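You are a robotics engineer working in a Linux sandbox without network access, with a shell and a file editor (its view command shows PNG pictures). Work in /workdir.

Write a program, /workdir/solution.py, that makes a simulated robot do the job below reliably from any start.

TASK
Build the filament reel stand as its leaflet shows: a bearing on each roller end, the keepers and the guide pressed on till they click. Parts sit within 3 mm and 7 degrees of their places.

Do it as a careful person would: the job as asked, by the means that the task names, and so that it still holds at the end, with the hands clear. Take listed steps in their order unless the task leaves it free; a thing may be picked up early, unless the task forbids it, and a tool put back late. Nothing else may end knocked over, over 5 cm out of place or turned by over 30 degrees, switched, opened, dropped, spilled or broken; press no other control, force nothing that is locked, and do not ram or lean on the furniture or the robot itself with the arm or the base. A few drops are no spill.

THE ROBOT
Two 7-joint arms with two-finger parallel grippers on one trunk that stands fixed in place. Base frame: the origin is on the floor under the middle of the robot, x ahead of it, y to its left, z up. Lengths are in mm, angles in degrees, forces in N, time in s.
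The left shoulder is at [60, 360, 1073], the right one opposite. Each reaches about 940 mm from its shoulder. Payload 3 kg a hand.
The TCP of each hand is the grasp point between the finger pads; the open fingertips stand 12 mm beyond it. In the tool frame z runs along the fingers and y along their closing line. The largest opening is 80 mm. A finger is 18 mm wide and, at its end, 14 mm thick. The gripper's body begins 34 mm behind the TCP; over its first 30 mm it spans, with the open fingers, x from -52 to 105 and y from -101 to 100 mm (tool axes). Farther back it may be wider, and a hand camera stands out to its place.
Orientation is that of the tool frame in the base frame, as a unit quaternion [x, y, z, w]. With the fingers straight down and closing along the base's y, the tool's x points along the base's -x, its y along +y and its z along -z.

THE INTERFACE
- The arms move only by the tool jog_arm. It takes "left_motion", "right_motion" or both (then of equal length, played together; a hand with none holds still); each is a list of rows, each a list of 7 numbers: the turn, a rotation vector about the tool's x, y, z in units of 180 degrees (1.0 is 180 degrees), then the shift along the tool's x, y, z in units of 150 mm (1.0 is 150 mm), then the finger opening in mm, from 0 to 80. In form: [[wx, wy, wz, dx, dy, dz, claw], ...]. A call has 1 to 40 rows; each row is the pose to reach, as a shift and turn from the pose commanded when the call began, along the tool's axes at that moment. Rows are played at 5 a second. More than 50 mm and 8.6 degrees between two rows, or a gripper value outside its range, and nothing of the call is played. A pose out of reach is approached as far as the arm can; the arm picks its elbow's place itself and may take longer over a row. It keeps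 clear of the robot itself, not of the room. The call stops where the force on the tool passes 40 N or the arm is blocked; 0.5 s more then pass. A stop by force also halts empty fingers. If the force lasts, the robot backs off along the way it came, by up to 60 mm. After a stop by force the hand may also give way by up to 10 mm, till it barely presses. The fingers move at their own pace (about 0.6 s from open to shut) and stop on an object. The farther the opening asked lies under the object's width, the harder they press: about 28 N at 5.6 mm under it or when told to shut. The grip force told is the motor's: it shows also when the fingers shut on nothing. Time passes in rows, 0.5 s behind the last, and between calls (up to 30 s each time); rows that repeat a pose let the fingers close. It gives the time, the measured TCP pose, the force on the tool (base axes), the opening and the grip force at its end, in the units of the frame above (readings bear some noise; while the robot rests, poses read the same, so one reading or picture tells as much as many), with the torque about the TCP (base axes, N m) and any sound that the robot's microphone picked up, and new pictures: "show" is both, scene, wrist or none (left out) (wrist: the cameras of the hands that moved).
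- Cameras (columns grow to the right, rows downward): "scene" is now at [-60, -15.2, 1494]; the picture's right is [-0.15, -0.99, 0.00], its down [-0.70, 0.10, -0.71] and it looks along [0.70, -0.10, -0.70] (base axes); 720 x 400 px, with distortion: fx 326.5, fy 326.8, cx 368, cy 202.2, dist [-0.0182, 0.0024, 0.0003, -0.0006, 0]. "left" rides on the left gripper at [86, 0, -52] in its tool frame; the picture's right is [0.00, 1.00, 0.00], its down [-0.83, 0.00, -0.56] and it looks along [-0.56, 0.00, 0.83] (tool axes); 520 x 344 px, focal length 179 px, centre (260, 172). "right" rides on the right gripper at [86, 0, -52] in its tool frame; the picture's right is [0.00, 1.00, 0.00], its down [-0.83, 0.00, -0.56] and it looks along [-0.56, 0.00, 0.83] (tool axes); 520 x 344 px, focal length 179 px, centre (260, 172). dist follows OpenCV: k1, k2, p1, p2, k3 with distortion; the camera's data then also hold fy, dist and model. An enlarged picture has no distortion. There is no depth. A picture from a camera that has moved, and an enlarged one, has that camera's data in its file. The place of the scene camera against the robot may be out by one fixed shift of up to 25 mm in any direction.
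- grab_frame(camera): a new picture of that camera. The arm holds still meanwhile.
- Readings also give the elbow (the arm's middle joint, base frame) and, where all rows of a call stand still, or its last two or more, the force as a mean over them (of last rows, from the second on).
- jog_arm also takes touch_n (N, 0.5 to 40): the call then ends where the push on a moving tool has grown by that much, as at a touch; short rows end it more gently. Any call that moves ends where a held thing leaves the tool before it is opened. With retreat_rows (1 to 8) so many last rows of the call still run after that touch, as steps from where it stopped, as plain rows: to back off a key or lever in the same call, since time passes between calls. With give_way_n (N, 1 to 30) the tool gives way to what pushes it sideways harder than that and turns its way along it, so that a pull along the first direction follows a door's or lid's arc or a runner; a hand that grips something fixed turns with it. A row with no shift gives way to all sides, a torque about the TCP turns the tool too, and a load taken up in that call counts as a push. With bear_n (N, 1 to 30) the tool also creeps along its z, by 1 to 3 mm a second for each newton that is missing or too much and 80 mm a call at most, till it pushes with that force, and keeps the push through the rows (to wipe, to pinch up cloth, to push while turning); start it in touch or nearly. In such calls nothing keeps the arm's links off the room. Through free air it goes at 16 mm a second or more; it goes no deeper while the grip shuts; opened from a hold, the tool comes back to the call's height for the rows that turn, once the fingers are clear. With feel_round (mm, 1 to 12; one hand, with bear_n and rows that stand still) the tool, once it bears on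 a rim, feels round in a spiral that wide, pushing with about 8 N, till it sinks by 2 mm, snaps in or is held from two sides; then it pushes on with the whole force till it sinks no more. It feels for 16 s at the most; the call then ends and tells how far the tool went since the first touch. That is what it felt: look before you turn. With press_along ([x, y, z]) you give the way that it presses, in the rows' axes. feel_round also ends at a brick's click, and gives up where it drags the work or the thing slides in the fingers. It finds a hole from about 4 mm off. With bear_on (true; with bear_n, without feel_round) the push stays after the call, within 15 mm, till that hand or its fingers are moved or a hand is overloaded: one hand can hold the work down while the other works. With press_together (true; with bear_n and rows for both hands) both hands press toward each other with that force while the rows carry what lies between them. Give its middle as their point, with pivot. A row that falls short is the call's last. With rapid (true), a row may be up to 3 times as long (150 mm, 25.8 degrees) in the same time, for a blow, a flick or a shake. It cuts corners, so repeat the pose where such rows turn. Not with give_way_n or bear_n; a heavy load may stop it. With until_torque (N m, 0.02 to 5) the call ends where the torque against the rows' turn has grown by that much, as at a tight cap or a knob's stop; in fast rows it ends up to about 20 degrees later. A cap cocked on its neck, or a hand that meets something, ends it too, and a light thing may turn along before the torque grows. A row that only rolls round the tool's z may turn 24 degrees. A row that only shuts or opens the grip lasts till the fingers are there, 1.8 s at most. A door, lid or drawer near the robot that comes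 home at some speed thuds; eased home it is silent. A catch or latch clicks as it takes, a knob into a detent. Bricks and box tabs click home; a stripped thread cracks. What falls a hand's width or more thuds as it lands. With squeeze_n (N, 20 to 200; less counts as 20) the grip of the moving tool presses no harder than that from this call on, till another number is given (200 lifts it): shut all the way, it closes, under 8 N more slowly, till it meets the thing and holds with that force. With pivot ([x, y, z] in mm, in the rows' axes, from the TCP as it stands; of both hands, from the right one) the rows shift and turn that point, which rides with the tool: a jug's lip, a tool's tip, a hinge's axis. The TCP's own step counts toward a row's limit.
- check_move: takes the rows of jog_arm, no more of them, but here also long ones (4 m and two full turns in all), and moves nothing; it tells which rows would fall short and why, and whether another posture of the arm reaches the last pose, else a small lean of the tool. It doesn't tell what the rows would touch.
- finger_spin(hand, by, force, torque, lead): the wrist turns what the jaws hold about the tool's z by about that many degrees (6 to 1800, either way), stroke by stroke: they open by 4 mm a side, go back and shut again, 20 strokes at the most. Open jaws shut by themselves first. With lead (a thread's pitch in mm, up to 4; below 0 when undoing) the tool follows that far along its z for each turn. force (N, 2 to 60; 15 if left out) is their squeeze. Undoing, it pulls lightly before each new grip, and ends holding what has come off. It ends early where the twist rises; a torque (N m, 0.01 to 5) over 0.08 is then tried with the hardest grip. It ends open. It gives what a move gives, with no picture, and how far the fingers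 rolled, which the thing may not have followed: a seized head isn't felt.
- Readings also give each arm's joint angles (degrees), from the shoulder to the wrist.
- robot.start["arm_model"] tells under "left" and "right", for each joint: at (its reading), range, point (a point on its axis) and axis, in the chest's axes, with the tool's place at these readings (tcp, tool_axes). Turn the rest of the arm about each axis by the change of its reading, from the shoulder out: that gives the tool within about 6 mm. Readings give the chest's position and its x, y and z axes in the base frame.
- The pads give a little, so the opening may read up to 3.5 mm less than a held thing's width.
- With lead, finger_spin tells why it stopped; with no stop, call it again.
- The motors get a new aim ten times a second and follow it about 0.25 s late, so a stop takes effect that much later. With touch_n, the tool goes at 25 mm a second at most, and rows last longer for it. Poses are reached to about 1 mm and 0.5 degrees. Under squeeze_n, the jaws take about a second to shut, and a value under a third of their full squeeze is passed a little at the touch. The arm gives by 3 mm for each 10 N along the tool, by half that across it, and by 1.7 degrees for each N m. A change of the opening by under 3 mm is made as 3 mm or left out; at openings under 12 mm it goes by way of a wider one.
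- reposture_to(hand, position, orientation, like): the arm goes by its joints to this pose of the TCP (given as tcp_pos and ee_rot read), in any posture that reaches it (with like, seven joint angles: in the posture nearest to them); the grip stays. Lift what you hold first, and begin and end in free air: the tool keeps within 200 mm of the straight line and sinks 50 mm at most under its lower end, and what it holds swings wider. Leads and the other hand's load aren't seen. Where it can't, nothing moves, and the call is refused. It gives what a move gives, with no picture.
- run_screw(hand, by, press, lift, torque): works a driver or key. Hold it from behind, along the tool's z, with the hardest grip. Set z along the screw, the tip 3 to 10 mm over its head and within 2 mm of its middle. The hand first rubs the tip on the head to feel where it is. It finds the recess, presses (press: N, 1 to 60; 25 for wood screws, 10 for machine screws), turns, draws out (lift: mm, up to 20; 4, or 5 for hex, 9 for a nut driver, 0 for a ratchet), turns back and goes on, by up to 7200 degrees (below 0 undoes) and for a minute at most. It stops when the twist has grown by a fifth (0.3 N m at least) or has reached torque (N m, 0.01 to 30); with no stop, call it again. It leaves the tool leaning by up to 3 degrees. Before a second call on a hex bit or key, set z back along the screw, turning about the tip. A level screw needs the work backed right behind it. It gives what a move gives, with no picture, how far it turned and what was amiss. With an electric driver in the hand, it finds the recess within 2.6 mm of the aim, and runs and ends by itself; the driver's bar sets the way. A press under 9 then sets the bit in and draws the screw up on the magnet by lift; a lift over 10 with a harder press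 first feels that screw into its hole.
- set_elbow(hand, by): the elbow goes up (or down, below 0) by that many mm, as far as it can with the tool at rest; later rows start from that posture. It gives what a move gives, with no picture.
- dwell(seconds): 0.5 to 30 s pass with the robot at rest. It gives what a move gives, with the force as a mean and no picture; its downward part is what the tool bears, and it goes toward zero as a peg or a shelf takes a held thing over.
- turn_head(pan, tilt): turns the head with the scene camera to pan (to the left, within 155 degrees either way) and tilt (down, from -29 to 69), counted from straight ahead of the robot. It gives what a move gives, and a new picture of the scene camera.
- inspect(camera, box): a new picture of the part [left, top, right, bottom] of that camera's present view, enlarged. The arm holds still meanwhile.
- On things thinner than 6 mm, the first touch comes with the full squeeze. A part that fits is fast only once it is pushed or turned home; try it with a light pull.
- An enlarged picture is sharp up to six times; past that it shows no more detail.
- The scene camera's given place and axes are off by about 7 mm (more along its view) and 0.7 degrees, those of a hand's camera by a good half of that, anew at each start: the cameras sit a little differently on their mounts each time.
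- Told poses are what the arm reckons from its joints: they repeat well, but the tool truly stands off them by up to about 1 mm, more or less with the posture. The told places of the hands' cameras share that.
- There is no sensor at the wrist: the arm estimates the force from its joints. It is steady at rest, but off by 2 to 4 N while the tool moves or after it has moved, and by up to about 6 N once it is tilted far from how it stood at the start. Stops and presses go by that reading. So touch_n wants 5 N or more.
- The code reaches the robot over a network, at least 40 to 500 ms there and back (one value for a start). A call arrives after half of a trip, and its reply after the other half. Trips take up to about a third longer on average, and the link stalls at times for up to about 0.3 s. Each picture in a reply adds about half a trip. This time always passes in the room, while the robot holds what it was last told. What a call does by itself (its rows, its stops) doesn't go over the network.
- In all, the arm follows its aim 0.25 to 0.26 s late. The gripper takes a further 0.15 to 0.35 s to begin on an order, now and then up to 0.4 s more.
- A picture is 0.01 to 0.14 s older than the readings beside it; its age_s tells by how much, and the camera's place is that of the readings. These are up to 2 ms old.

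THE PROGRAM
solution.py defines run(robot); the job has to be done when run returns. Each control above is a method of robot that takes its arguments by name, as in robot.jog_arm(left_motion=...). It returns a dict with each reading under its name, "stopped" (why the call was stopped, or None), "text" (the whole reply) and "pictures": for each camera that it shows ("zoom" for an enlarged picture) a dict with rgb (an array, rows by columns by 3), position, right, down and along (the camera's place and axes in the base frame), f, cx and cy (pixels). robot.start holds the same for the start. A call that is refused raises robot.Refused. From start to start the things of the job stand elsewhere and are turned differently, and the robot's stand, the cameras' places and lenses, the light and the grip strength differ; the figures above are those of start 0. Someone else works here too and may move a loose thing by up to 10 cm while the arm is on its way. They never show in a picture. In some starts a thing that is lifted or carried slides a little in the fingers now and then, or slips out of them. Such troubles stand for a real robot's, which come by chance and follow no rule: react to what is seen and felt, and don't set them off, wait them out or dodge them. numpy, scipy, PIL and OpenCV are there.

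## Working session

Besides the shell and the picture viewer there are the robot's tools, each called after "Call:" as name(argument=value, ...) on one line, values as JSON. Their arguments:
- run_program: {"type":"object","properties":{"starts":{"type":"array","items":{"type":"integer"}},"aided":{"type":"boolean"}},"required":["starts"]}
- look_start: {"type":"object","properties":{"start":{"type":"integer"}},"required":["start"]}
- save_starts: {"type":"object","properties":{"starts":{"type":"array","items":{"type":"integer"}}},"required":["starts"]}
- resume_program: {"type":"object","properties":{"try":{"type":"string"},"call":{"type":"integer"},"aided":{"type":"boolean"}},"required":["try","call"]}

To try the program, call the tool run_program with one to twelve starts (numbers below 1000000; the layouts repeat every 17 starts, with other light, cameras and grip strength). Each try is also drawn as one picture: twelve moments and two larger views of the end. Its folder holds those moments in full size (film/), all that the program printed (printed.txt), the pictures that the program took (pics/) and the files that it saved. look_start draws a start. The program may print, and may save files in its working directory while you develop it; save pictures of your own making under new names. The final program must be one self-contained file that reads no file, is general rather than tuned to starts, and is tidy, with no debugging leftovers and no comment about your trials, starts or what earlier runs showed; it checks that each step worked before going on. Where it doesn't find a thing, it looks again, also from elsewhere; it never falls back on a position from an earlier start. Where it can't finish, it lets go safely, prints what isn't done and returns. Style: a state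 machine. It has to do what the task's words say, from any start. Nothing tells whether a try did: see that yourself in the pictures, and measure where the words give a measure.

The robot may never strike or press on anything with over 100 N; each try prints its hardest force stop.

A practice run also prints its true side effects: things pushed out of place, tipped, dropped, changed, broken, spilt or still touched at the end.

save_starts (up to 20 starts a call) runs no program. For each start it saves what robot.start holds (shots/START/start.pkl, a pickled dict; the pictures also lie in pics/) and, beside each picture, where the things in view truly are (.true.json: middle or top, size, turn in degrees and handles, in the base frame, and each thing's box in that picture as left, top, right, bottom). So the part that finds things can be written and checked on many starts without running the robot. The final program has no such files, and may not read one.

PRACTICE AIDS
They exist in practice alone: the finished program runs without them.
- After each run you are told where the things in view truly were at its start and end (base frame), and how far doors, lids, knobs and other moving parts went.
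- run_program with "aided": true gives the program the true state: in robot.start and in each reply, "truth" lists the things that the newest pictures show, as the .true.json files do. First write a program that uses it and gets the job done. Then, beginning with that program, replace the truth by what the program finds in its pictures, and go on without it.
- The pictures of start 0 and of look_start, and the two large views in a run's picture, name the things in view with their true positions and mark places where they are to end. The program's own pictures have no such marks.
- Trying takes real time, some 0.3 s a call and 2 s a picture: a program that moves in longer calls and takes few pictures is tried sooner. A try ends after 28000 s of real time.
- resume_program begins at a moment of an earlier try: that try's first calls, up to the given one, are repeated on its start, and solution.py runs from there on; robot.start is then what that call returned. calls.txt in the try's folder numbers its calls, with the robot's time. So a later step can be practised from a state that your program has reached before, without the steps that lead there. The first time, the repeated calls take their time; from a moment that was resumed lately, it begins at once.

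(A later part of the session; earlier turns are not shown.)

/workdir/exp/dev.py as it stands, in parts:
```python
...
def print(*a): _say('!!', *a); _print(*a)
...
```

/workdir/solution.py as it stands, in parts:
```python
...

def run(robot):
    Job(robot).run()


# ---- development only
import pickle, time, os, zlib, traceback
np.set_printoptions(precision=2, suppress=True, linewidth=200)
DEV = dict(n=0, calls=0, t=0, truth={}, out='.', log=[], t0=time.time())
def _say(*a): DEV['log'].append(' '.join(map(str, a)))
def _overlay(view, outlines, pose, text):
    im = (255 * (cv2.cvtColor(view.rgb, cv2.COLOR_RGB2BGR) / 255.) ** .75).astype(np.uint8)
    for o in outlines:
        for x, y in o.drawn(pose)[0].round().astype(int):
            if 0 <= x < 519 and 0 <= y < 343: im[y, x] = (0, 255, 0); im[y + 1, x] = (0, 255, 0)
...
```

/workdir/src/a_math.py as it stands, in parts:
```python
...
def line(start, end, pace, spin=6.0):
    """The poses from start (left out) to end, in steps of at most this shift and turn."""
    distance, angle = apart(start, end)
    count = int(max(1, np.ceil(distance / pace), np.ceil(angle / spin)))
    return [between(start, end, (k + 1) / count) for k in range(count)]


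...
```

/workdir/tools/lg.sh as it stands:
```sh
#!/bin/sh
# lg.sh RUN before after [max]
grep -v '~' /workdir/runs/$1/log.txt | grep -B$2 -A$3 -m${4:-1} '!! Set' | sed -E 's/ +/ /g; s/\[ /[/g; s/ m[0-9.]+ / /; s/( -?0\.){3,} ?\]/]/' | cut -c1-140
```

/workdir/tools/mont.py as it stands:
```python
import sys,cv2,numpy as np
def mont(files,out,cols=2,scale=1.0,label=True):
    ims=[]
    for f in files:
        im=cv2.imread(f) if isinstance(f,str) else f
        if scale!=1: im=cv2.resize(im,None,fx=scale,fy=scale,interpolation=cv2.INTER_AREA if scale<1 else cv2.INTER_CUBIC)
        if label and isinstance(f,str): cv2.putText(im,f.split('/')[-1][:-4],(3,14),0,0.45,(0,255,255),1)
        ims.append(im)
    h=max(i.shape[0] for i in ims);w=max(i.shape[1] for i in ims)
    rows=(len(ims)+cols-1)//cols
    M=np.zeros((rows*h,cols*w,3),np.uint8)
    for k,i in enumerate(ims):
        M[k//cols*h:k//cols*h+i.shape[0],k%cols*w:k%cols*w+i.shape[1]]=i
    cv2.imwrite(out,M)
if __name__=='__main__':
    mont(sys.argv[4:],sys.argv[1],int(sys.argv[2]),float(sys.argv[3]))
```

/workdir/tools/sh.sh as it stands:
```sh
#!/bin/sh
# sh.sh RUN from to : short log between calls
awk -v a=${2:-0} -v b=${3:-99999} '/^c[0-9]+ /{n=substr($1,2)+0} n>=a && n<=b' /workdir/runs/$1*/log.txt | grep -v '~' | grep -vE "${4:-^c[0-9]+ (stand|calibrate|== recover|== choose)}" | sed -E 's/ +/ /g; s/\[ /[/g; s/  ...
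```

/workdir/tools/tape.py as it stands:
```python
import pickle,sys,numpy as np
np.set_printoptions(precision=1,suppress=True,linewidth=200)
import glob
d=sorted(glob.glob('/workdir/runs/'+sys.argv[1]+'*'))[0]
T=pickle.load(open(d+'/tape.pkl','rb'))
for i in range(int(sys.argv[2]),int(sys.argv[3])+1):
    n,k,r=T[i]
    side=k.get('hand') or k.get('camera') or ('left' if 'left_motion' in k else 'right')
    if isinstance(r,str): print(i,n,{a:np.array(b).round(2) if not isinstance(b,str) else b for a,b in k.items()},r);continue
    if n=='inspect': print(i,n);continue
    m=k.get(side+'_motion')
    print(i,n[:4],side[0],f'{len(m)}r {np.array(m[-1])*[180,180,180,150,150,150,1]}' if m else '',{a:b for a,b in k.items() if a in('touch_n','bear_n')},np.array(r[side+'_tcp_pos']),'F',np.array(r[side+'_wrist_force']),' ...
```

```bash
cd /workdir && for s in 107 109; do grep -E '== (take|drag|rake|rev|surv|set)|!!|refused|heard|sits be|miss' runs/033_start$s/log.txt | sed -E 's/ +/ /g; s/([0-9]{2})\.[0-9]+/\1/g' | cut -c1-220 | tail -n +5; echo; done
```

```text
c82 == take roller right at[808. 43. 778.] lean30 cost9.8 seat[-55. 0. 33] t114
c94 refused [807 43 843] [785 -95 857] [ 25 61 3.4 66 -4.9 22 -178] [ 19 45 3.49 93 34 10 -35]
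!! Setback: the right arm has no free way
c97 refused [807 43 845] [785 -95 857] [ 25 61 3.4 66 -4.9 22 -178] [ 19 45 3.49 93 34 10 -35]
!! Setback: the right arm has no free way
c99 refused [807 43 844] [785 -95 857] [ 25 61 3.4 66 -4.9 22 -178] [ 19 45 3.49 93 34 10 -35]
!! Setback: the right arm has no free way
c100 == set_down t139
c109 == review t175
c114 == take roller right at[631. 131. 760.] lean0 cost0.4 seat[-55. 0. 33] t182
c131 == take bearing right at[628. 17. 776.] lean55 cost3.7 seat[-55. 50 33] t213
c147 refused [626 17 877] [ 587 -301 877] [ 29 31 5. 109 126 20 35] [ 35 17 -21 131 123 5.74 -119]
c149 refused [621 -21 927] [ 594 -244 892] [ 25 22 6. 116 118 21 43. ] [ 36 18 -15 127 123 -0.57 -114]
c151 refused [ 611 -101 1057] [ 607 -129 972] [ 19 1.4 4.3 128 91 25 68] [ 17 20 15 107 139 -23 -130]
!! Setback: the right arm finds no way to its goal
c153 refused [ 611 -101 1057] [ 587 -301 842] [ 19 1.4 4.3 128 91 25 68] [ 37 23 -24 129 131 9.82 -126]
c155 refused [ 610 -104 1106] [ 594 -244 892] [ 19 -3.3 4.2 128 81 26 79] [ 36 18 -15 127 123 -0.57 -114]
c158 refused [ 681 -121 1149] [ 607 -129 972] [ 18 4.3 8.7 115 99 5.5 -12] [ 17 20 15 107 139 -23 -130]
!! Setback: the right arm finds no way to its goal
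c167 miss 0.0 [ 0.55 -0.21 2.4 ] [ 1.03 -0.5 2.5 ]
c175 sits bearing #126 s0.86 m0.85 at[ 626 -291 773] d[ 1. 0.05 -0.25 0.18 -0.42 -0.04]
c175 == take bearing left at[657. -36. 776.] lean55 cost3.7 seat[55. 50 33] t274
c201 miss 0.0 [0.55 0.01 2.37] [ 1.08 -0.44 2.44]
c209 sits bearing #138 s0.84 m0.82 at[ 600 -186. 773] d[ 1.15 0.27 -0.28 0.09 -0.44 -0.21]
c209 == drag cheek right at[ 707. -215. 783.] lean0 cost0.0 to[ 654. -222. 740. 0. 0. -0.] t324
c225 == take bearing right at[709. -13. 776.] lean55 cost3.4 seat[-55. -50 33] t358
!! Setback: the bearing left the right hand
c245 == survey t387
c307 == take bearing right at[674. 50. 776.] lean55 cost4.1 seat[-55. -50 33] t485
c332 miss 0.0 [ 0.08 -0.01 2.19] [ 0.31 -0.25 2.28]
c340 sits bearing #224 s0.83 m0.83 at[ 598 -271 774] d[ 0.02 -0.01 0.3 0.04 0.04 -0.05]
!! Setback: no bearing is found that can be fitted
c345 == survey t538
!! Setback: no bearing is found that can be fitted
c416 == survey t659
!! Setback: no bearing is found that can be fitted
c484 == survey t767
!! Not done, still to be fitted: 1 x bearing, 2 x keeper, 1 x post, 1 x guide

c82 == take roller left at[754. 178. 773.] lean10 cost3.5 seat[55. 0. 33] t124
c100 == take bearing right at[581. 128. 776.] lean55 cost3.4 seat[ 55. -50 33] t158
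c126 miss 0.0 [0.37 0.44 2.31] [ 0.74 -0.05 2.38]
c134 sits bearing #114 s0.83 m0.81 at[ 663 -138 773] d[ 0.68 0.53 -0.28 0.09 -0.08 -0.01]
c134 == take bearing right at[633. 121. 776.] lean55 cost3.9 seat[-55. -50 33] t212
c150 refused [636 119 877 ] [564 -78 877] [35 41 1.2 95 92. 34 57. ] [ 17 23 19 120 120 -4.53 -128]
c152 refused [628 51 927 ] [577 -88 892] [ 31 29 -0.3 107 89. 39 56] [ 3.24 24 34 121 106 -8.73 -118]
c155 refused [668 -85 971 ] [ 605 -106 972] [ -0.8 21 29 115 96 10 -40] [ -27 37 68 108 120 -30 -147]
!! Setback: the right arm finds no way to its goal
c157 refused [668 -85 971 ] [564 -78 842] [ -0.8 21 29 115 96 10 -40] [ 27 27 7.74 118 130 0.17 -136]
c159 refused [ 650 -92 1020 ] [577 -88 892] [ -1.6 12 29 121 88 13 -28] [ 3.24 24 34 121 106 -8.73 -118]
c161 refused [ 613 -109 1150 ] [ 605 -106 972] [ -3.1 -7.7 26 128. 68 24 -1.9] [ -27 37 68 108 120 -30 -147]
!! Setback: the right arm finds no way to its goal
c163 refused [ 613 -108 1150 ] [564 -78 842] [ -3.1 -7.7 26 128. 68 24 -2. ] [ 27 27 7.74 118 130 0.17 -136]
c165 refused [ 612 -110 1200 ] [577 -88 892] [ -4.5 -11 26 125 60 29 6.8] [ 3.24 24 34 121 106 -8.73 -118]
c168 refused [ 707 -94 1159 ] [ 605 -106 972] [-15 10 44 110 83 6.6 -61] [ -27 37 68 108 120 -30 -147]
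!! Setback: the right arm finds no way to its goal
c169 == set_down t260
c179 == review t278
c184 == take bearing left at[587. 200. 776.] lean55 cost4.7 seat[-55. -50 33] t288
c209 miss 0.0 [0.5 0.24 2.53] [ 0.97 -0.07 2.6 ]
c217 sits bearing #139 s0.85 m0.83 at[595 -52 773] d[-0.53 -0.88 -0.3 -0.06 0.11 -0.01]
c217 == drag cheek right at[630. -95. 783.] lean0 cost0.0 to[632. -96. 740. 0. -0. 0.] t338
c232 == take bearing left at[642. 193. 776.] lean55 cost4.1 seat[55. 50 33] t368
c257 miss 0.0 [ 0.08 -0.16 2.4 ] [ 0.41 -0.15 2.48]
c265 sits bearing #153 s0.85 m0.85 at[688. -47 773] d[-0.1 -0.48 -0.37 -0.07 -0.06 0.04]
c265 == drag cheek right at[633. -48. 783.] lean0 cost0.0 to[654. -60. 740. 0. 0. -0.] t416
!! Setback: no bearing is found that can be fitted
c283 == survey t456
!! Setback: no bearing is found that can be fitted
c292 == survey t471
!! Setback: no bearing is found that can be fitted
c301 == survey t489
!! Not done, still to be fitted: 1 x bearing, 2 x keeper, 1 x post, 1 x guide
```

```bash
cd /workdir && python - <<'E'
import pickle,glob,collections
c=collections.Counter()
for d in sorted(glob.glob('runs/033*')):
    t=pickle.load(open(d+'/tape.pkl','rb'))
    for i,x in enumerate(t[1:],1):
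        if isinstance(x[2],str): c[(d[-3:],x[2][:260])]+=1
for k,v in c.items(): print(v,k)
E
tools/sh.sh 033_start102 145 196; python tools/tape.py 033_start107 236 243
```

```text
6 ('102', 'it found no way there; nothing moved')
1 ('104', 'it found no way there; nothing moved')
1 ('105', 'it found no way there; nothing moved')
2 ('106', 'it found no way there; nothing moved')
9 ('107', 'it found no way there; nothing moved')
1 ('108', 'it found no way there; nothing moved')
9 ('109', 'it found no way there; nothing moved')
c145 sits bearing #114 s0.86 at[616 -175 773] d[0.7 0.13 -0.3 0.07 -0.04 -0.21]
c145 == take bearing right at[718. 110. 776.] lean55 cost4.5 seat[55. 50.4 33.6] t261
c150 locate bearing #115 s0.62 at[720. 114 761] d[2.43 0.39 -0.01 0. 0. 0.84]
c153 felt 1.37
c156 locate bearing #116 s0.93 at[720 113 761] d[0.53 -0.91 -0.09 0.01 0. 1.57]
c159 closed 20.5
c160 == fit t291
c165 load bearing #117 s0.86 at[552 -83.2 835. ] d[-1.13 0.04]
c167 load bearing #119 s0.71 at[561 -80. 789] d[-0.07 -0.23]
c167 pin #120 s0.81 at[573 -74.6 773] d[0.47 -0.31 0.02]
c169 load bearing #121 s0.59 at[563 -79. 774] d[-0.04]
c169 pin #122 s0.83 at[573 -74.5 773] d[-0.03 0.12 0.02]
c171 load bearing #123 s0.56 at[570 -75.1 773] d[-0.02 -0.01]
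c171 pin #124 s0.94 at[573. -74.1 773] d[0.14 0.54 0.07]
c171 miss 0.0 [0.09 -0.13 2.51] [0.23 0.4 2.58]
c179 sits bearing #126 s0.67 at[573 -74.8 773] d[0.05 -0.3 -0.06 0.01 -0.12 -0.38]
c179 == drag cheek right at[685. -87. 782.] lean0 cost0.0 to[654. -114. 739. -0. -0. 180.] t324
c189 closed 11.6
c194 == take bearing left at[688. 176. 776.] lean55 cost3.3 seat[55. -50.4 33.6] t359
236 jog_ r 4r [ 0.3 -0.  -0.1 -8.   0.3  4.6 33. ] {} [709.6 -13.1 777.2] F [-0.4 -4.4 -3.7] w 33.0 0.0 j [18 56  2 83 75 52 51] 
237 jog_ r 1r [ 0.  0.  0.  0.  0.  0. 17.] {} [709.6 -13.1 777.2] F [-0.7 -4.9 -3.8] w 20.9 19.1 j [18 56  2 83 75 53 51] 
238 jog_ r 4r [ 0.   0.   0.   9.8  0.  -6.9 17. ] {} [708.9 -13.  788.9] F [ 0.2 -4.  -3.5] w 20.9 18.8 j [18 55  2 84 74 53 51] 
239 jog_ r 5r [  0.    0.    0.   73.2   0.  -51.2  17. ] {} [709.3 -13.  878.3] F [ 1.4 -2.8 -2.7] w 20.4 17.3 j [18 44  1 89 71 55 58] 
240 repo r  {} [ 676.5 -181.5  879.4] F [-1.1 -1.7 -1.4] w 15.1 0.1 j [ 31  35 -18  98  15  57   5] stopped (right hand): the held thing left the tool; the comm
241 jog_ r 1r [ 0.   0.   0.   0.   0.   0.  26.1] {} [ 676.8 -180.   878.8] F [-0.4 -2.2 -1.5] w 26.2 0.2 j [ 31  35 -18  98  15  57   5] 
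242 jog_ r 4r [  0.    0.    0.    6.3   0.2 -44.6  26.1] {} [ 677.1 -180.2  923.5] F [ 0.2 -0.6 -1.3] w 26.2 0.1 j [ 32  31 -18  97  13  62   6] 
243 jog_ r 1r [ 0.  0.  0.  0.  0.  0. 80.] {} [ 677.1 -180.3  923.5] F [ 0.2 -0.5 -1.1] w 80.1 0.0 j [ 32  31 -18  97  13  62   6] 
```

```bash
cd /workdir && cat tools/ov.py; grep -E '^c(14[0-9]|1[5-9][0-9]) stand' runs/033_start102/log.txt | cut -c1-120; python tools/ov.py 033_start102 3 0.8 114 118 125 127 128 131
```

```text
import sys
sys.path.insert(0,'/workdir/tools')
from mont import mont
import glob
d=sorted(glob.glob('/workdir/runs/'+sys.argv[1]+'*'))[0] if not sys.argv[1].startswith('/') else sys.argv[1]
mont([f'{d}/o{int(n):03d}.jpg' for n in sys.argv[4:]],'/workdir/view/a.png',int(sys.argv[2]),float(sys.argv[3]),False)
c145 stand #113 s0.71 m0.71 at[ 641.2 -105.7  739.7] d[ 0.44  0.04 -0.2  -0.02  0.08 -0.09]
c165 stand #118 s0.75 m0.73 at[ 641.  -105.5  739.2] d[ 0.24  0.15 -0.76  0.1  -0.04  0.2 ]
c179 stand #125 s0.74 m0.72 at[ 641.2 -105.8  739.3] d[ 0.41 -0.2  -0.46  0.12  0.17 -0.16]
c185 stand #127 s0.54 m0.53 at[ 642.8 -107.5  740.3] d[ 2.15 -1.82  0.34  0.    0.08 -1.29]
c194 stand #128 s0.64 m0.64 at[ 651.2 -113.1  740.4] d[-2.56  0.61  0.35 -0.04 -0.05 -0.55]
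```

View /workdir/view/a.png

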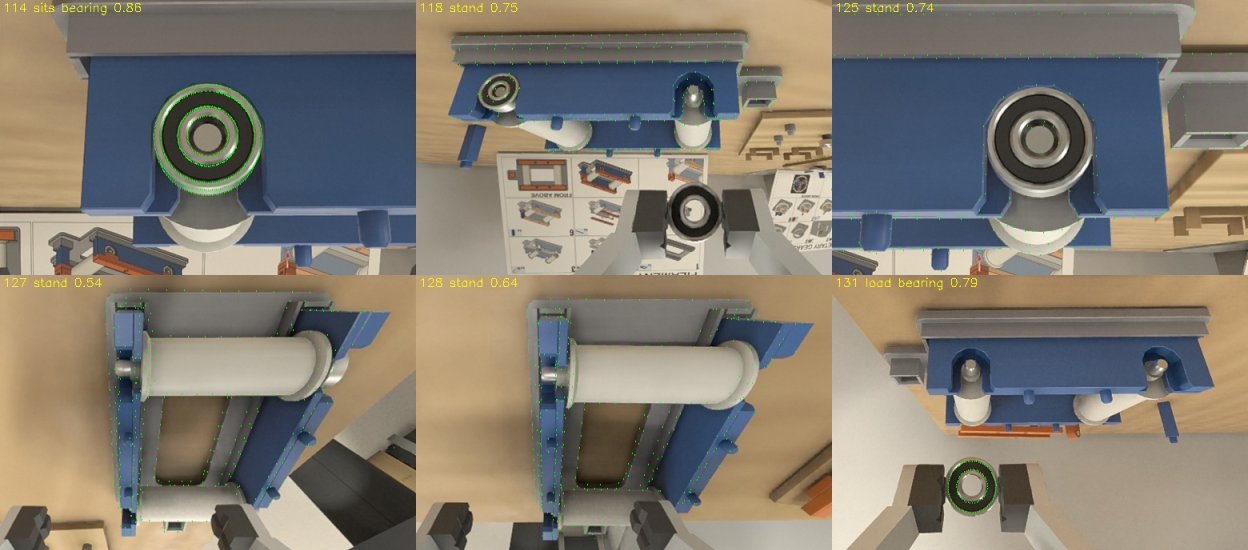

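```bash
cd /workdir; python tools/tape.py 033_start102 172 193 | cut -c1-200
```

```text
172 jog_ r 2r [ 0.   0.   0.  -1.3 -0.1  0.8 17. ] {} [558.3 -80.1 779.5] F [-1.2 -2.2 -1.2] w 20.5 18.6 j [ 86  52 -47 121 131  19 -90] 
173 jog_ r 1r [ 0.  0.  0.  0.  0.  0. 30.] {} [558.3 -80.1 779.6] F [ 0.1 -1.1 -1. ] w 30.6 0.0 j [ 86  52 -47 121 131  19 -90] 
174 jog_ r 3r [-0.  -0.  -0.   8.2 -0.2 -4.3 30. ] {} [550.4 -83.9 778.4] F [ 0.7  0.9 -0.6] w 30.6 0.1 j [ 88  51 -48 123 133  19 -92] 
175 jog_ r 1r [0. 0. 0. 0. 0. 0. 0.] {} [550.4 -83.9 778.3] F [ 0.5  0.9 -0.7] w 0.0 25.8 j [ 88  51 -48 123 133  19 -91] 
176 jog_ r 5r [ 0.   0.   0.  -7.4  0.   5.2  0. ] {'touch_n': 11} [558.9 -80.6 778.3] F [-1.5 -0.7 -0.5] w 0.0 25.2 j [ 86  52 -47 121 131  19 -90] 
177 jog_ r 4r [ 0.   0.   0.   8.2  0.  -5.7  0. ] {} [549.7 -84.4 778.5] F [ 1.5  0.2 -1.3] w 0.0 26.3 j [ 88  51 -48 123 133  20 -92] 
178 jog_ r 3r [ -0.1  -0.1   0.1 -13.9  -0.2 -32.4  60. ] {} [542.6 -87.4 813.1] F [-0.3  1.  -2.4] w 60.4 0.0 j [ 90  45 -50 126 129  17 -91] 
179 inspect
180 jog_ r 4r [  0.    0.    0.  -37.3   0.1 -53.1  60. ] {} [542.9 -87.8 877.6] F [ 0.4  1.1 -2.5] w 60.4 0.1 j [ 90  32 -51 130 115  10 -84] 
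181 repo r  {} [609.2 -15.7 846.4] F [ 0.2  0.4 -1.8] w 60.4 0.1 j [ 54  34 -23 113  55  27 -86] 
182 repo r  {} [684.7 -86.8 867.7] F [-1.1  0.5 -1.5] w 60.4 0.1 j [ 24  37  -1  96   1  47 -90] 
183 jog_ r 2r [ 0.  0.  0.  0.  0. 35. 60.] {} [685.3 -86.9 832.9] F [ 0.3 -0.5 -0.3] w 60.4 0.1 j [ 24  41   0  96   0  44 -89] 
184 jog_ r 1r [ 0.  0.  0.  0.  0.  0. 80.] {} [685.3 -87.  832.9] F [ 0.4 -0.5 -0.4] w 80.0 0.1 j [ 24  41   0  96   0  44 -89] 
185 inspect
186 jog_ r 1r [ 0.  0.  0.  0.  0.  0. 23.] {} [685.3 -87.  832.9] F [ 0.5 -0.5 -0.5] w 23.2 0.1 j [ 24  41   0  96   0  44 -89] 
187 jog_ r 2r [-0.1  0.1  1.3  2.5 -0.2 23.6 23. ] {} [686.4 -88.8 809.2] F [-0.3  0.3 -0.4] w 23.2 0.0 j [ 24  43   0  95   0  42 -89] 
188 jog_ r 6r [ 0.  0.  0.  0. -0. 26. 23.] {'touch_n': 11} [686.7 -88.7 783.2] F [ 0.5 -0.7  1.1] w 23.2 0.1 j [ 24  46   0  94   0  40 -88] 
189 jog_ r 1r [0. 0. 0. 0. 0. 0. 0.] {} [686.2 -89.4 783.3] F [ 0.8 -2.1  1.2] w 11.6 37.8 j [ 24  46   0  94   0  40 -88] 
190 jog_ r 18r [  0.    0.1 -68.5 -34.5  22.5  -0.    0. ] {'touch_n': 20} [652.8 -65.  783.4] F [-0.7  3.4  3.1] w 11.6 37.9 j [  14   44   13  100  -15   38 -144] 
191 jog_ r 1r [ 0.   0.   0.   0.   0.   0.  22.6] {} [652.6 -65.4 783.3] F [-0.2  1.   0.3] w 22.6 0.1 j [  14   44   13  100  -15   38 -144] 
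192 jog_ r 4r [  0.    0.    0.    0.    0.  -45.   22.6] {} [652.3 -65.4 827.8] F [ 0.4  1.3 -3.5] w 22.6 0.1 j [  13   39   14  101  -14   41 -145] 
193 jog_ r 1r [ 0.  0.  0.  0.  0.  0. 80.] {} [652.4 -65.2 828.2] F [ 0.5  1.3 -3. ] w 80.0 0.0 j [  13   39   14  101  -14   41 -145] 
```

```bash
cd /workdir && cat > tools/again.py <<'E'
"""again.py RUN from to : solution.py that repeats calls from+1..to with the truth after each"""
import pickle,sys,glob
t=pickle.load(open(sorted(glob.glob('/workdir/runs/'+sys.argv[1]+'*'))[0]+'/tape.pkl','rb'))
a,b=int(sys.argv[2]),int(sys.argv[3])
calls=[(i,t[i][0],t[i][1]) for i in range(a+1,b+1) if t[i][0]!='inspect' and not isinstance(t[i][2],str)]
open('/workdir/solution.py','w').write('CALLS='+repr(calls)+'''
def run(robot):
    last={}
    for i,n,k in [(0,'dwell',dict(seconds=0.5))]+CALLS:
        getattr(robot,n)(**k)
        out=[]
        for cam in ('scene','left','right'):
            for t in robot.grab_frame(camera=cam).get('truth',[]):
                if any(w in t['name'] for w in ('reel','cheek','sealed')):
                    v=(t['name'].split()[-1],tuple(t['centre']),t['yaw'])
                    if v not in last: last[v]=1;out.append(v)
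        print(i,str(out).replace('.0','').replace("'",''))
''')
E
python tools/again.py 033_start102 168 191
```

```text
(no output)
```

Call:
resume_program(try="033_start102", call=168, aided=true)

```text
start 102: the program ran to its end; ended at 398 s after 80 calls; force stops 0; side effects: none; picture: runs/034_start102/film.png
truly, at the start (base frame, mm): reel stand base middle [635.0, -92.0, 751.0], turned 112.0 degrees; side cheek middle [799.0, -99.0, 764.0], turned -104.0 degrees; side cheek middle [652.0, -251.0, 764.0], turned -7.0 degrees; reel roller middle [790.0, 222.0, 770.0], turned -63.0 degrees; black-sealed bearing middle [642.0, 145.0, 761.0], turned -63.0 degrees; black-sealed bearing middle [671.0, 87.0, 761.0], turned -63.0 degrees; reel roller middle [822.0, 159.0, 770.0], turned -63.0 degrees; black-sealed bearing middle [692.0, 169.0, 761.0], turned -63.0 degrees; black-sealed bearing middle [720.0, 112.0, 761.0], turned -63.0 degrees; guide post middle [851.0, -265.0, 767.0], turned -145.0 degrees; bearing keeper middle [651.0, -323.0, 761.0], turned -10.0 degrees; bearing keeper middle [643.0, -371.0, 761.0], turned -10.0 degrees; filament guide middle [772.0, -399.0, 754.0], turned 51.0 degrees; keeper board middle [647.0, -349.0, 750.0], turned -100.0 degrees; roller parts board middle [751.0, 163.0, 752.0], turned -63.0 degrees; sun gear middle [827.0, 408.0, 780.0], turned -90.0 degrees
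truly, at the end (base frame, mm): reel stand base middle [635.0, -114.0, 751.0], turned 179.0 degrees; side cheek middle [652.0, -66.0, 771.0], turned -1.0 degrees; side cheek middle [651.0, -162.0, 772.0], turned 179.0 degrees; reel roller middle [597.0, -114.0, 774.0], turned -1.0 degrees; black-sealed bearing middle [642.0, 145.0, 761.0], turned -63.0 degrees; black-sealed bearing middle [599.0, -186.0, 743.0], turned 159.0 degrees; reel roller middle [707.0, -116.0, 774.0], turned -1.0 degrees; black-sealed bearing middle [692.0, 169.0, 761.0], turned -63.0 degrees; black-sealed bearing middle [543.0, -154.0, 743.0], turned 160.0 degrees; guide post middle [851.0, -265.0, 767.0], turned -145.0 degrees; bearing keeper middle [651.0, -323.0, 761.0], turned -10.0 degrees; bearing keeper middle [643.0, -371.0, 761.0], turned -10.0 degrees; filament guide middle [772.0, -399.0, 754.0], turned 51.0 degrees; roller parts board middle [751.0, 163.0, 752.0], turned -63.0 degrees; keeper board middle [647.0, -349.0, 750.0], turned -100.0 degrees; reel stand leaflet middle [1082.0, -64.0, 873.0], turned -72.0 degrees
0 [(base, (636, -91, 751), 112), (cheek, (687, -89, 772), -68), (cheek, (598, -125, 771), 112), (roller, (623, -56, 774), -68), (bearing, (642, 145, 761), -63), (bearing, (617, -177, 773), 112), (roller, (665, -158, 774), -68), (bearing, (692, 169, 761), -63), (bearing, (573, -77, 773), 112)]
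170 [(cheek, (598, -125, 772), 112), (bearing, (575, -75, 774), 96), (bearing, (575, -75, 774), 95)]
172 [(cheek, (600, -125, 772), 112), (bearing, (618, -177, 774), 109), (bearing, (576, -75, 774), 94)]
173 [(base, (638, -92, 751), 113), (cheek, (689, -89, 772), -67), (cheek, (601, -126, 772), 113), (roller, (624, -57, 774), -67), (bearing, (620, -178, 774), 110), (roller, (667, -158, 774), -67), (bearing, (578, -76, 774), 100)]
174 [(cheek, (600, -126, 771), 113), (bearing, (619, -178, 773), 113), (bearing, (577, -77, 773), 112)]
175 []
176 [(bearing, (620, -178, 774), 112)]
177 [(cheek, (600, -127, 771), 113), (bearing, (619, -178, 773), 114)]
178 [(bearing, (577, -77, 773), 113)]
180 []
181 []
182 [(leaflet, (1082, -64, 873), -72)]
183 []
184 []
186 []
187 []
188 []
189 [(base, (637, -92, 751), 112), (cheek, (687, -90, 772), -68), (cheek, (599, -127, 772), 112), (roller, (621, -58, 774), -67), (bearing, (600, -186, 748), 154), (roller, (663, -159, 774), -67), (bearing, (558, -84, 748), -174)]
190 [(base, (635, -113, 751), 179), (cheek, (652, -65, 772), -1), (cheek, (650, -162, 772), 179), (roller, (596, -113, 774), -1), (bearing, (599, -186, 743), 159), (roller, (706, -116, 774), -1), (bearing, (543, -154, 743), 160), (cheek, (653, -66, 772), -1), (cheek, (651, -162, 772), 179), (roller, (596, -114, 774), -1), (cheek, (653, -66, 771), -1), (roller, (597, -114, 774), -1)]
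191 [(base, (635, -114, 751), 179), (cheek, (652, -66, 771), -1), (roller, (707, -116, 774), -1)]
```

```bash
cd /workdir; tools/sh.sh 033_start109 169 184; tools/sh.sh 033_start109 280 300; python tools/tape.py 033_start109 169 179 | cut -c1-170; cat > exp/ref.py <<'E'
import pickle,glob,numpy as np
rows=[]
for d in sorted(glob.glob('/workdir/runs/03[23]*')+glob.glob('/workdir/runs/02[5-9]*')):
    try: t=pickle.load(open(d+'/tape.pkl','rb'))
    except Exception: continue
    last=t[0]
    for x in t[1:]:
        n,k,r=x
        if n=='reposture_to' and 'like' in k:
            h=k['hand'];rows.append((isinstance(r,str),h,np.array(last[h+'_joint angles']),np.array(k['like']),last[h+'_tcp_pos'],k['position'],None if isinstance(r,str) else (r['t']-last['t'],np.array(r[h+'_joint angles'])),d))
        if not isinstance(r,str) and 'left_joint angles' in r: last=r
pickle.dump(rows,open('/tmp/rep.pkl','wb'));print(len(rows),sum(r[0] for r in rows))
E
python exp/ref.py
```

```text
c169 == set_down t260
c173 load bearing #117 s0.79 at[730 -245 793] d[-2.63 -0.09]
c176 stood -0.27
c179 == review t278
c184 spot bearing 1.71 0.84 [730 -242 751 ] [-1. -0.02 0.01]
c184 == take bearing left at[587. 200. 776.] lean55 cost4.7 seat[-55. -50.4 33.6] t288
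!! Setback: no bearing is found that can be fitted
c283 == survey t456
c290 spot bearing 1.7 0.83 [729 -242 751] [-1. -0.02 0.01]
!! Setback: no bearing is found that can be fitted
c292 == survey t471
c299 spot bearing 1.5 0.7 [729 -245 751] [-0.99 0.13 -0.01]
!! Setback: no bearing is found that can be fitted
169 jog_ r 1r [ 0.  0.  0.  0.  0.  0. 17.] {} [ 705.7  -94.2 1159.5] F [ 0.8  1.5 -1.9] w 20.3 24.8 j [-15  11  44 111  85   7 -63] 
170 repo r  {} [ 773.7  -98.8 1042.8] F [ 2.7  1.8 -1. ] w 20.3 24.6 j [  -3   30   22   92   44   39 -123] 
171 repo r  {} [ 740.7 -242.3  840.7] F [-0.2  1.2  1.2] w 20.3 24.9 j [   9   50    1   74    0   71 -182] 
172 jog_ r 3r [ 0.   0.   0.   9.2  1.  34.1 17. ] {} [ 741.  -242.2  804.7] F [0.4 0.9 0.5] w 20.3 24.7 j [   9   54    1   73    0   68 -182] 
173 inspect
174 jog_ r 3r [-0.   0.   0.   5.8 -0.1 21.2 17. ] {} [ 741.  -241.8  783.2] F [-0.1  0.7  1.8] w 20.3 24.6 j [   8   56    2   72    0   66 -182] 
175 jog_ r 4r [ 0.   0.   0.   3.9  0.4 14.5 17. ] {'touch_n': 11} [ 741.  -241.8  767.8] F [ 1.4 -1.6  1.3] w 20.3 25.0 j [   8   58    2   72    0   66 -182] 
176 jog_ r 9r [ 0.   0.   0.   2.9  0.3 10.6 17. ] {'touch_n': 7} [ 741.6 -241.1  762.4] F [0.1 0.1 1.4] w 20.3 24.7 j [  10   59    0   71    1   65 -183] stopped in row
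177 jog_ r 1r [ 0.   0.   0.   0.   0.   0.  31.3] {} [ 740.5 -242.1  762.7] F [-0.7  0.   1.7] w 31.3 0.0 j [  10   58    0   72    1   65 -183] 
178 jog_ r 4r [  0.    0.    0.   -5.9  -0.7 -44.6  31.3] {} [ 746.6 -241.4  807.3] F [-0.5  0.1 -0.9] w 31.3 0.0 j [   9   55    0   71    1   69 -182] 
179 jog_ r 1r [ 0.  0.  0.  0.  0.  0. 80.] {} [ 746.5 -241.   807.2] F [-0.5  0.1 -0.6] w 80.0 0.1 j [   9   55    1   71    1   69 -182] 
1865 47
```

```bash
cd /workdir && python - <<'E'
import pickle,numpy as np,cv2
rows=pickle.load(open('/tmp/rep.pkl','rb'))
seen=set()
for r in rows:
    k=tuple((np.r_[r[2],r[3]]//12).astype(int))
    if r[0] and k not in seen and not any(s in r[7] for s in ('102','107','109')): seen.add(k);print(r[1][0],r[2].round().astype(int),r[3].round().astype(int),np.round(r[4]),np.round(r[5]),r[7][-12:])
ok=[r for r in rows if not r[0]]
dev=np.array([np.abs(r[6][1]-r[3]).max() for r in ok]);print('dev from like',np.percentile(dev,[50,90,99,100]))
im=np.full((2*330,1100,3),255,np.uint8)
for r in sorted(rows,key=lambda r:r[0]):
    o=0 if r[1]=='right' else 330
    P=lambda j:(int((j[6]+220)*3),int(o+330-(j[5]+35)*2.3))
    cv2.line(im,P(r[2]),P(r[3]),(0,0,255) if r[0] else (180,180,180),1)
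for o in (0,330):
    for v in (0,30,60): cv2.putText(im,str(v),(0,int(o+330-(v+35)*2.3)),0,.4,(0,0,0))
    for v in range(-180,121,60): cv2.putText(im,str(v),((v+220)*3,o+325),0,.4,(0,0,0))
cv2.imwrite('view/a.png',im)
for lo in range(0,330,30):
    s=[r for r in rows if lo<=abs(r[2][6]-r[3][6])<lo+30];print(lo,len(s),sum(r[0] for r in s))
E
```

```text
l [  25   29   -1  119 -134   28  -27] [ 32  35   0 110 -88   4  94] [643. 124. 842.] [575. -60. 842.] /025_start38
r [36 41  0 96 94 34 57] [  18   23   19  121  117   -4 -125] [635. 120. 877.] [567. -79. 877.] /025_start41
l [24 60  1 67 52 44 85] [ 41  56  -2  63  63  43 -92] [774. -35. 837.] [ 673. -235.  935.] s/028_start9
l [27 47  2 81 53 39 85] [ 39  43  -1  78  64  43 -95] [725. -59. 887.] [ 654. -198.  985.] s/028_start9
l [ 17  17   1 108 -46  51 -40] [ 51  54   2  68 -93  48 -64] [ 704.  223. 1028.] [ 660. -247.  952.] s/028_start9
l [ 24  16   6 101 -43  63 -38] [ 51  41   0  83 -94  46 -62] [ 676.  124. 1079.] [ 645. -206. 1002.] s/028_start9
l [ 16  16   2 108 -40  48 -45] [ 49  54   2  67 -79  44 -75] [ 706.  215. 1029.] [ 658. -248.  942.] s/028_start9
l [ 23  16   6 100 -38  61 -41] [ 49  41   1  82 -80  42 -73] [ 677.  116. 1078.] [ 644. -207.  992.] s/028_start9
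l [ 32  20 -24 111 -12  39  34] [ 80  62 -50  72 -22  26  82] [713. 282. 988.] [ 658. -248.  980.] s/028_start9
l [ 41  16 -21 107 -15  50  46] [ 87  52 -54  86 -26  22  82] [ 681.  163. 1037.] [ 643. -207. 1030.] s/028_start9
l [ 16  16   2 109 -47  50 -40] [ 51  54   1  69 -93  48 -64] [ 702.  228. 1028.] [ 659. -245.  952.] s/028_start9
l [ 23  16   7 101 -44  63 -37] [ 51  41   0  83 -94  46 -62] [ 675.  126. 1078.] [ 644. -204. 1002.] s/028_start9
l [ 32  20 -24 111 -12  39  34] [ 80  61 -49  73 -23  26  82] [712. 281. 988.] [ 659. -247.  982.] s/028_start9
r [28 54  0 73 74 48 68] [   7   62    0   49   22   97 -143] [726. 101. 876.] [ 736. -195.  877.] 033_start104
r [21 46  1 85 58 72 52] [  10   17    5  131   97   11 -115] [642.  25. 878.] [ 607. -260.  878.] 033_start105
l [  29   25    1  118 -115   29  -42] [ 31  31   4 112 -68   7  74] [634.  54. 893.] [587. -76. 893.] 033_start106
r [  38   65    2   59  -17   27 -155] [ 28  53   0  78  16  32 -37] [732. 180. 844.] [753.  22. 837.] 033_start108
dev from like [  0.9          2.99547215   5.29075107 135.95320027]
0 854 6
30 405 8
60 256 1
90 110 7
120 86 8
150 67 8
180 64 8
210 13 1
240 9 0
270 1 0
300 0 0
```

View /workdir/view/a.png

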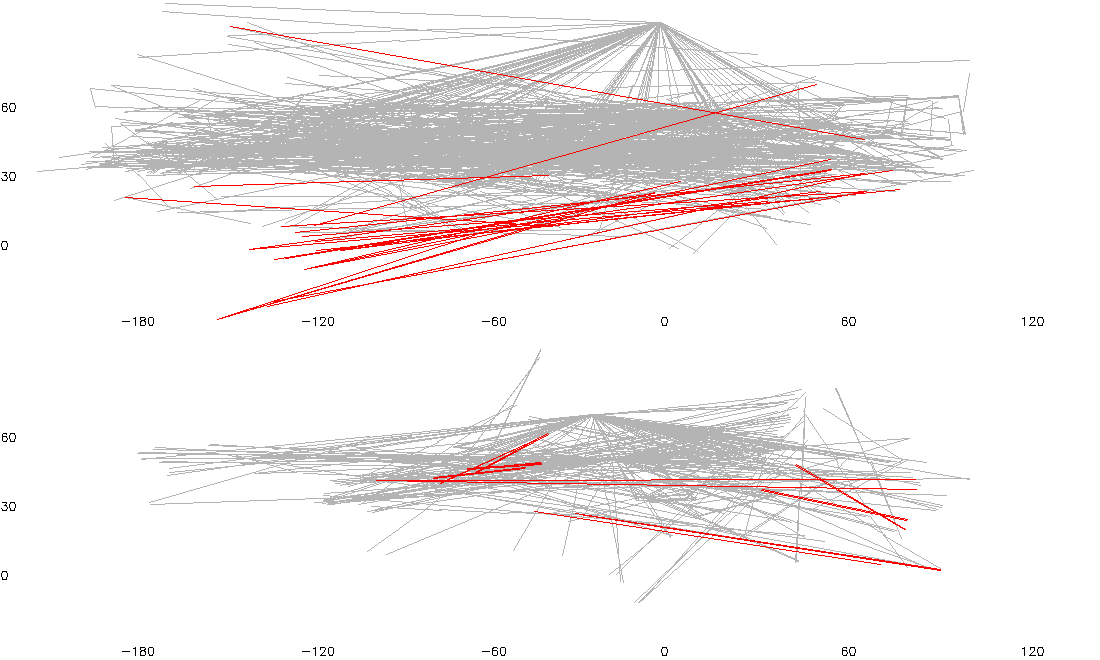

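```bash
cd /workdir && for s in 103 106; do grep -E 'touch|pressed|heard|!!|== take keeper|load keeper|sits keeper' runs/033_start$s/log.txt | sed -E 's/ +/ /g' | cut -c1-130 | sed -n '/take keeper/,$p' | awk '/touch/{printf "%s T%s ", $1, $3; next} /pressed/{printf "P%s ", $3; next} {print}'; echo; done; tools/lg.sh 033_start106 8 12 1; for s in 100 101 102 104 105 108; do grep -E 'touch|pressed|== take keeper' runs/033_start$s/log.txt | sed -n '/take keeper/,$p' | awk '/touch/{printf "T%s ", $3; next} /pressed/{printf "P%s ", $4; next} {printf "| "}'; echo; done
```

```text
c283 == take keeper right at[ 655. -343. 775.] lean0 cost0.2 seat[ -0. -48. 48.] t398
c294 load keeper #183 s0.90 m0.89 at[ 675. -142.7 827.4] d[ 0.42 0.09 -0.16 -0.01 0.01 -0.07]
c296 load keeper #185 s0.90 m0.90 at[ 674.6 -119.9 808.2] d[ 0.04 0.04 0.03 -0.01 -0.04 -0.01]
c298 T4.82 c301 T2.22 P804.42 P804.42 c306 T7.72 c309 T8.62 c312 T8.62 c315 T8.52 c318 T6.12 !! Setback: the keeper does not go home
c322 load keeper #187 s0.90 m0.87 at[ 674.9 -141.2 825.7] d[ 0.16 0.04 1.71 -0. -0.64 0.14]
c324 load keeper #189 s0.91 m0.91 at[ 673. -119.7 808.3] d[ 0.02 -0.06 0.02 0. -0.07 0.03]
c326 T4.5 c329 T6.3 c332 T1.0 c333 heard: snap
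P804.3 c337 sits keeper #192 s0.90 m0.90 at[ 672.8 -142.5 788.2] d[ 0.05 0.21 0.04 -0.15 -0.06 -0.27]
c337 == take keeper right at[ 655. -391. 775.] lean0 cost0.3 seat[ 0. 48. 48.] t474
c346 load keeper #194 s0.89 m0.88 at[671.3 -45.1 827. ] d[ 0.48 0.03 0.36 -0. -0.11 0.03]
c348 load keeper #196 s0.85 m0.85 at[672.3 -69.1 807.4] d[-0.02 -0.05 0.08 0. -0.04 0.02]
c350 T1.53 c351 heard: snap
P803.01 c355 sits keeper #199 s0.91 m0.90 at[673.4 -46.2 788.3] d[ 0.5 0.62 0.09 -0.3 -0.07 -0.23]
c369 T-0.39 P788.85 c388 T1.59 c389 heard: snap
P808.2 !! The stand is built.

c304 == take keeper right at[ 688. -368. 775.] lean0 cost0.2 seat[ 0. 48. 48.] t444
c315 load keeper #189 s0.88 m0.88 at[ 734.7 -123.6 827. ] d[-0.63 -0.07 -0.38 0.01 -0. 0.13]
c317 load keeper #191 s0.90 m0.90 at[ 729.5 -102.1 809.3] d[-0.01 0.02 -0.01 0. 0.06 0.04]
c319 T1.64 c320 heard: snap
P802.72 c324 sits keeper #194 s0.94 m0.93 at[ 735.8 -123.5 788.3] d[ 0.14 -0.32 0.2 0.23 -0.06 0.13]
c324 == take keeper right at[ 703. -414. 775.] lean0 cost0.8 seat[ -0. -48. 48.] t476
c336 load keeper #196 s0.86 m0.85 at[709.4 -30.7 828. ] d[ 0.23 0.02 -0.18 0. -0.3 0.01]
c338 load keeper #198 s0.93 m0.93 at[715. -51.7 808.2] d[ 0.01 0.05 -0.05 0. 0.04 0.01]
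c340 T3.45 P804.96 P804.86 c345 T7.35 c348 T7.35 c351 T7.65 c354 T7.55 c357 T7.35 c360 T2.75 P804.56 P804.46 !! Setback: the keeper does not go home
c367 load keeper #200 s0.82 m0.82 at[709.4 -31.8 827.2] d[-0.07 0.04 0.02 -0. 0.09 -0.03]
c369 load keeper #202 s0.95 m0.95 at[710.6 -52.8 808.1] d[ 0.1 0.07 -0.11 0.01 -0.03 -0. ]
c371 T3.39 c372 heard: snap
P802.91 c376 sits keeper #205 s0.91 m0.90 at[705.4 -31.6 788.3] d[ 0.15 -0.06 -0.04 -0. -0.08 -0.07]
c390 T-0.51 P788.71 c411 T1.16 c412 heard: snap
P811.33 !! The stand is built.

c124 pin #108 s0.86 at[608.9 -77.2 774.1] d[0.23 -0.3 0.03]
c126 load bearing #109 s0.69 at[599.2 -72.7 774.6] d[-0.]
c126 pin #110 s0.80 at[609. -77. 773.9] d[-0.19 0.19 0.07]
c128 load bearing #111 s0.70 at[606.5 -75.9 775.1] d[0.07 -0.02]
c128 pin #112 s0.86 at[608.9 -76.8 774.3] d[0.36 0.12 0.09]
c128 miss 0.0 [0.8 -0.25 2.62] [1.15 -0.13 2.7 ]
c136 stand #113 s0.69 at[678.3 -49.4 740.6] d[-0.05 -0.24 0.65 -0.06 -0.01 0.28]
c136 sits bearing #114 s0.25 at[609. -77.1 773.9] d[-0.06 0.09 -0.34 -0.1 -0.11 0.04]
!! Setback: the bearing does not sit in its place
c136 == recover t184
c141 == survey t190
c146 stand #115 s0.69 at[678.5 -50.1 740.1] d[0.08 -0.63 0.09 -0.01 -0.01 0.3 ]
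c150 spot bearing 1.78 0.84 [591.77 -70.15 748.09] [-0.45 0.05 0.89]
c150 == choose t203
c150 == take bearing left at[701. 193. 776.] lean55 cost3.6 seat[-55. -50.4 33.6] t203
c154 locate bearing #127 s0.60 at[699.9 190.5 761.5] d[-0.96 2.05 -0. -0. 0. 0.94]
c157 felt 0.57
c160 locate bearing #128 s0.69 at[700.8 190.6 761.5] d[0.9 0.08 -0.01 -0. 0.01 -1.35]
c162 closed 21.0
c163 == fit t226
c168 load bearing #129 s0.81 at[638.2 30.3 838.9] d[-0.12 -0.11]
| T1.53 PTrue | T2.43 PTrue T-1.62 PFalse T1.82 PTrue 
| T6.66 T2.46 PTrue | T2.09 PTrue T-0.0 PFalse T8.62 T8.62 T1.82 PTrue 
| T2.3 PTrue | T5.18 T2.38 PTrue T0.15 PFalse T1.64 PTrue 
| T1.28 PTrue | T1.82 PTrue T-1.19 PFalse T1.17 PTrue 
| T0.97 PTrue | T7.86 T6.86 T3.46 PTrue T0.12 PFalse T1.29 PTrue 
| T1.33 PTrue | T1.43 PTrue T11.58 T-0.52 PFalse T1.21 PTrue 
```

```bash
cd /workdir && python tools/tape.py 033_start106 339 346 | cut -c1-190;  python tools/tape.py 033_start106 370 373 | cut -c1-190; python - <<'E'
import pickle
t=pickle.load(open('/workdir/runs/033_start106/tape.pkl','rb'))
for i in (319,320,340,341,342,361,371,372): r=t[i][2];print(i,r['right_tcp_pos'],r['right_ee_rot'],r['right_wrist_force'],r['right_torque'],round(r['t']-t[i-1][2].get('t',0),1))
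print(t[341][2]['text'][:300])
E
python tools/again.py 033_start106 338 343; python tools/ov.py 033_start106 3 0.8 111 112 114 198 199 203
```

```text
339 jog_ r 4r [-0.  -0.1 -0.1 -0.6 23.2  9.3  0. ] {} [709.4 -27.8 813.2] F [-0.1 -0.1  3.7] w 14.6 28.4 j [27 51  0 80  0 49 12] 
340 jog_ r 7r [ 0.   0.   0.  -0.1 -0.  13.6  0. ] {'touch_n': 7} [709.3 -27.9 805.9] F [ 0.1 -1.1  2.3] w 14.6 27.9 j [27 52  0 80  0 49 12] stopped in row 6 (right hand): the force on the 
341 jog_ r 6r [0. 0. 0. 0. 0. 0. 0.] {'bear_n': 30} [709.  -27.7 804.9] F [-1.9 -2.1 27.3] w 14.6 28.3 j [27 52  0 80  0 48 12] 
342 jog_ r 6r [0. 0. 0. 0. 0. 0. 0.] {'bear_n': 30} [709.1 -27.7 804.8] F [-0.2 -2.  29.9] w 14.6 28.2 j [27 52  0 80  0 48 12] 
343 jog_ r 6r [  0.    0.    0.   -0.2   0.  -15.5   0. ] {} [707.6 -28.8 805.1] F [6.1 1.3 4.6] w 14.6 27.7 j [27 51  0 81  0 48 12] 
344 jog_ r 3r [ 0.1  0.6  0.1 -2.9  0.6 -8.4  0. ] {} [708.3 -28.  810.9] F [-0.1 -0.3  0.7] w 14.6 27.6 j [27 51  1 80  0 50 12] 
345 jog_ r 7r [ 0.   0.   0.  -0.1 -0.  13.6  0. ] {'touch_n': 7} [708.7 -27.8 809.8] F [0.3 1.  2.8] w 14.6 27.8 j [27 51  1 79  0 50 12] stopped in row 4 (right hand): the force on the too
346 jog_ r 2r [ 0.   0.   0.   0.1 -0.  -5.   0. ] {} [708.6 -28.3 814.2] F [ 1.5  0.1 -0.4] w 14.6 28.2 j [26 51  1 80  0 50 12] 
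370 jog_ r 4r [-0.  -0.  -0.  -0.1 22.7  9.3  0. ] {} [704.9 -28.6 813.4] F [-0.2  0.2 -0.8] w 14.3 28.5 j [26 50  1 81 -1 49 12] 
371 jog_ r 7r [ 0.   0.   0.  -0.  -0.  13.6  0. ] {'touch_n': 7} [704.9 -29.  805.7] F [ 0.9 -0.4  0.9] w 14.3 28.0 j [26 51  1 81 -1 49 12] stopped in row 6 (right hand): the force on the 
372 jog_ r 6r [0. 0. 0. 0. 0. 0. 0.] {'bear_n': 30} [704.9 -28.8 802.8] F [-4.3 -3.5 29.6] w 14.3 28.0 j [26 51  1 81 -1 48 12] 
373 jog_ r 1r [ 0.   0.   0.   0.   0.   0.  25.3] {} [705.2 -29.  802.9] F [3.5 0.2 0.8] w 25.5 0.0 j [26 51  1 81 -1 48 12] 
319 [735.8, -124.9, 804.1] [0.991, 0.136, 0.0, 0.001] [2.6, -1.8, 3.4] [0.15, 0.24, 0.34] 2.2
320 [735.7, -124.6, 802.8] [0.991, 0.135, 0.004, 0.0] [-2.6, -3.3, 29.0] [0.08, 0.34, 0.35] 1.8
340 [709.3, -27.9, 805.9] [-0.135, 0.991, 0.001, 0.0] [0.1, -1.1, 2.3] [-0.04, -0.13, 0.44] 1.9
341 [709.0, -27.7, 804.9] [-0.135, 0.991, 0.002, 0.005] [-1.9, -2.1, 27.3] [-0.12, 0.05, 0.38] 1.9
342 [709.1, -27.7, 804.8] [-0.135, 0.991, 0.002, 0.005] [-0.2, -2.0, 29.9] [-0.16, 0.12, 0.38] 1.8
361 [707.3, -28.1, 804.5] [-0.137, 0.991, 0.004, 0.006] [-2.4, -4.1, 29.2] [-0.03, 0.33, 0.35] 1.8
371 [704.9, -29.0, 805.7] [-0.14, 0.99, -0.001, -0.003] [0.9, -0.4, 0.9] [-0.03, -0.02, 0.28] 1.8
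372 [704.9, -28.8, 802.8] [-0.14, 0.99, 0.001, 0.0] [-4.3, -3.5, 29.6] [-0.07, 0.45, 0.3] 1.8
t: 500.5
left_tcp_pos: [400.7, 499.9, 1129.8]
left_ee_rot: [0.0, 1.0, -0.001, 0.002]
left_wrist_force: [0.2, 1.3, 0.1]
left_mean force: [0.22, 1.33, 0.19]
left_torque: [-0.21, 0.15, 0.05]
left_opening: 80.1
left_finger_force: 0.1
left_joint angles: [-22.3, -34.3, 0.0, 142.9, 0.2, 71.2, -22.4]
left_e
```

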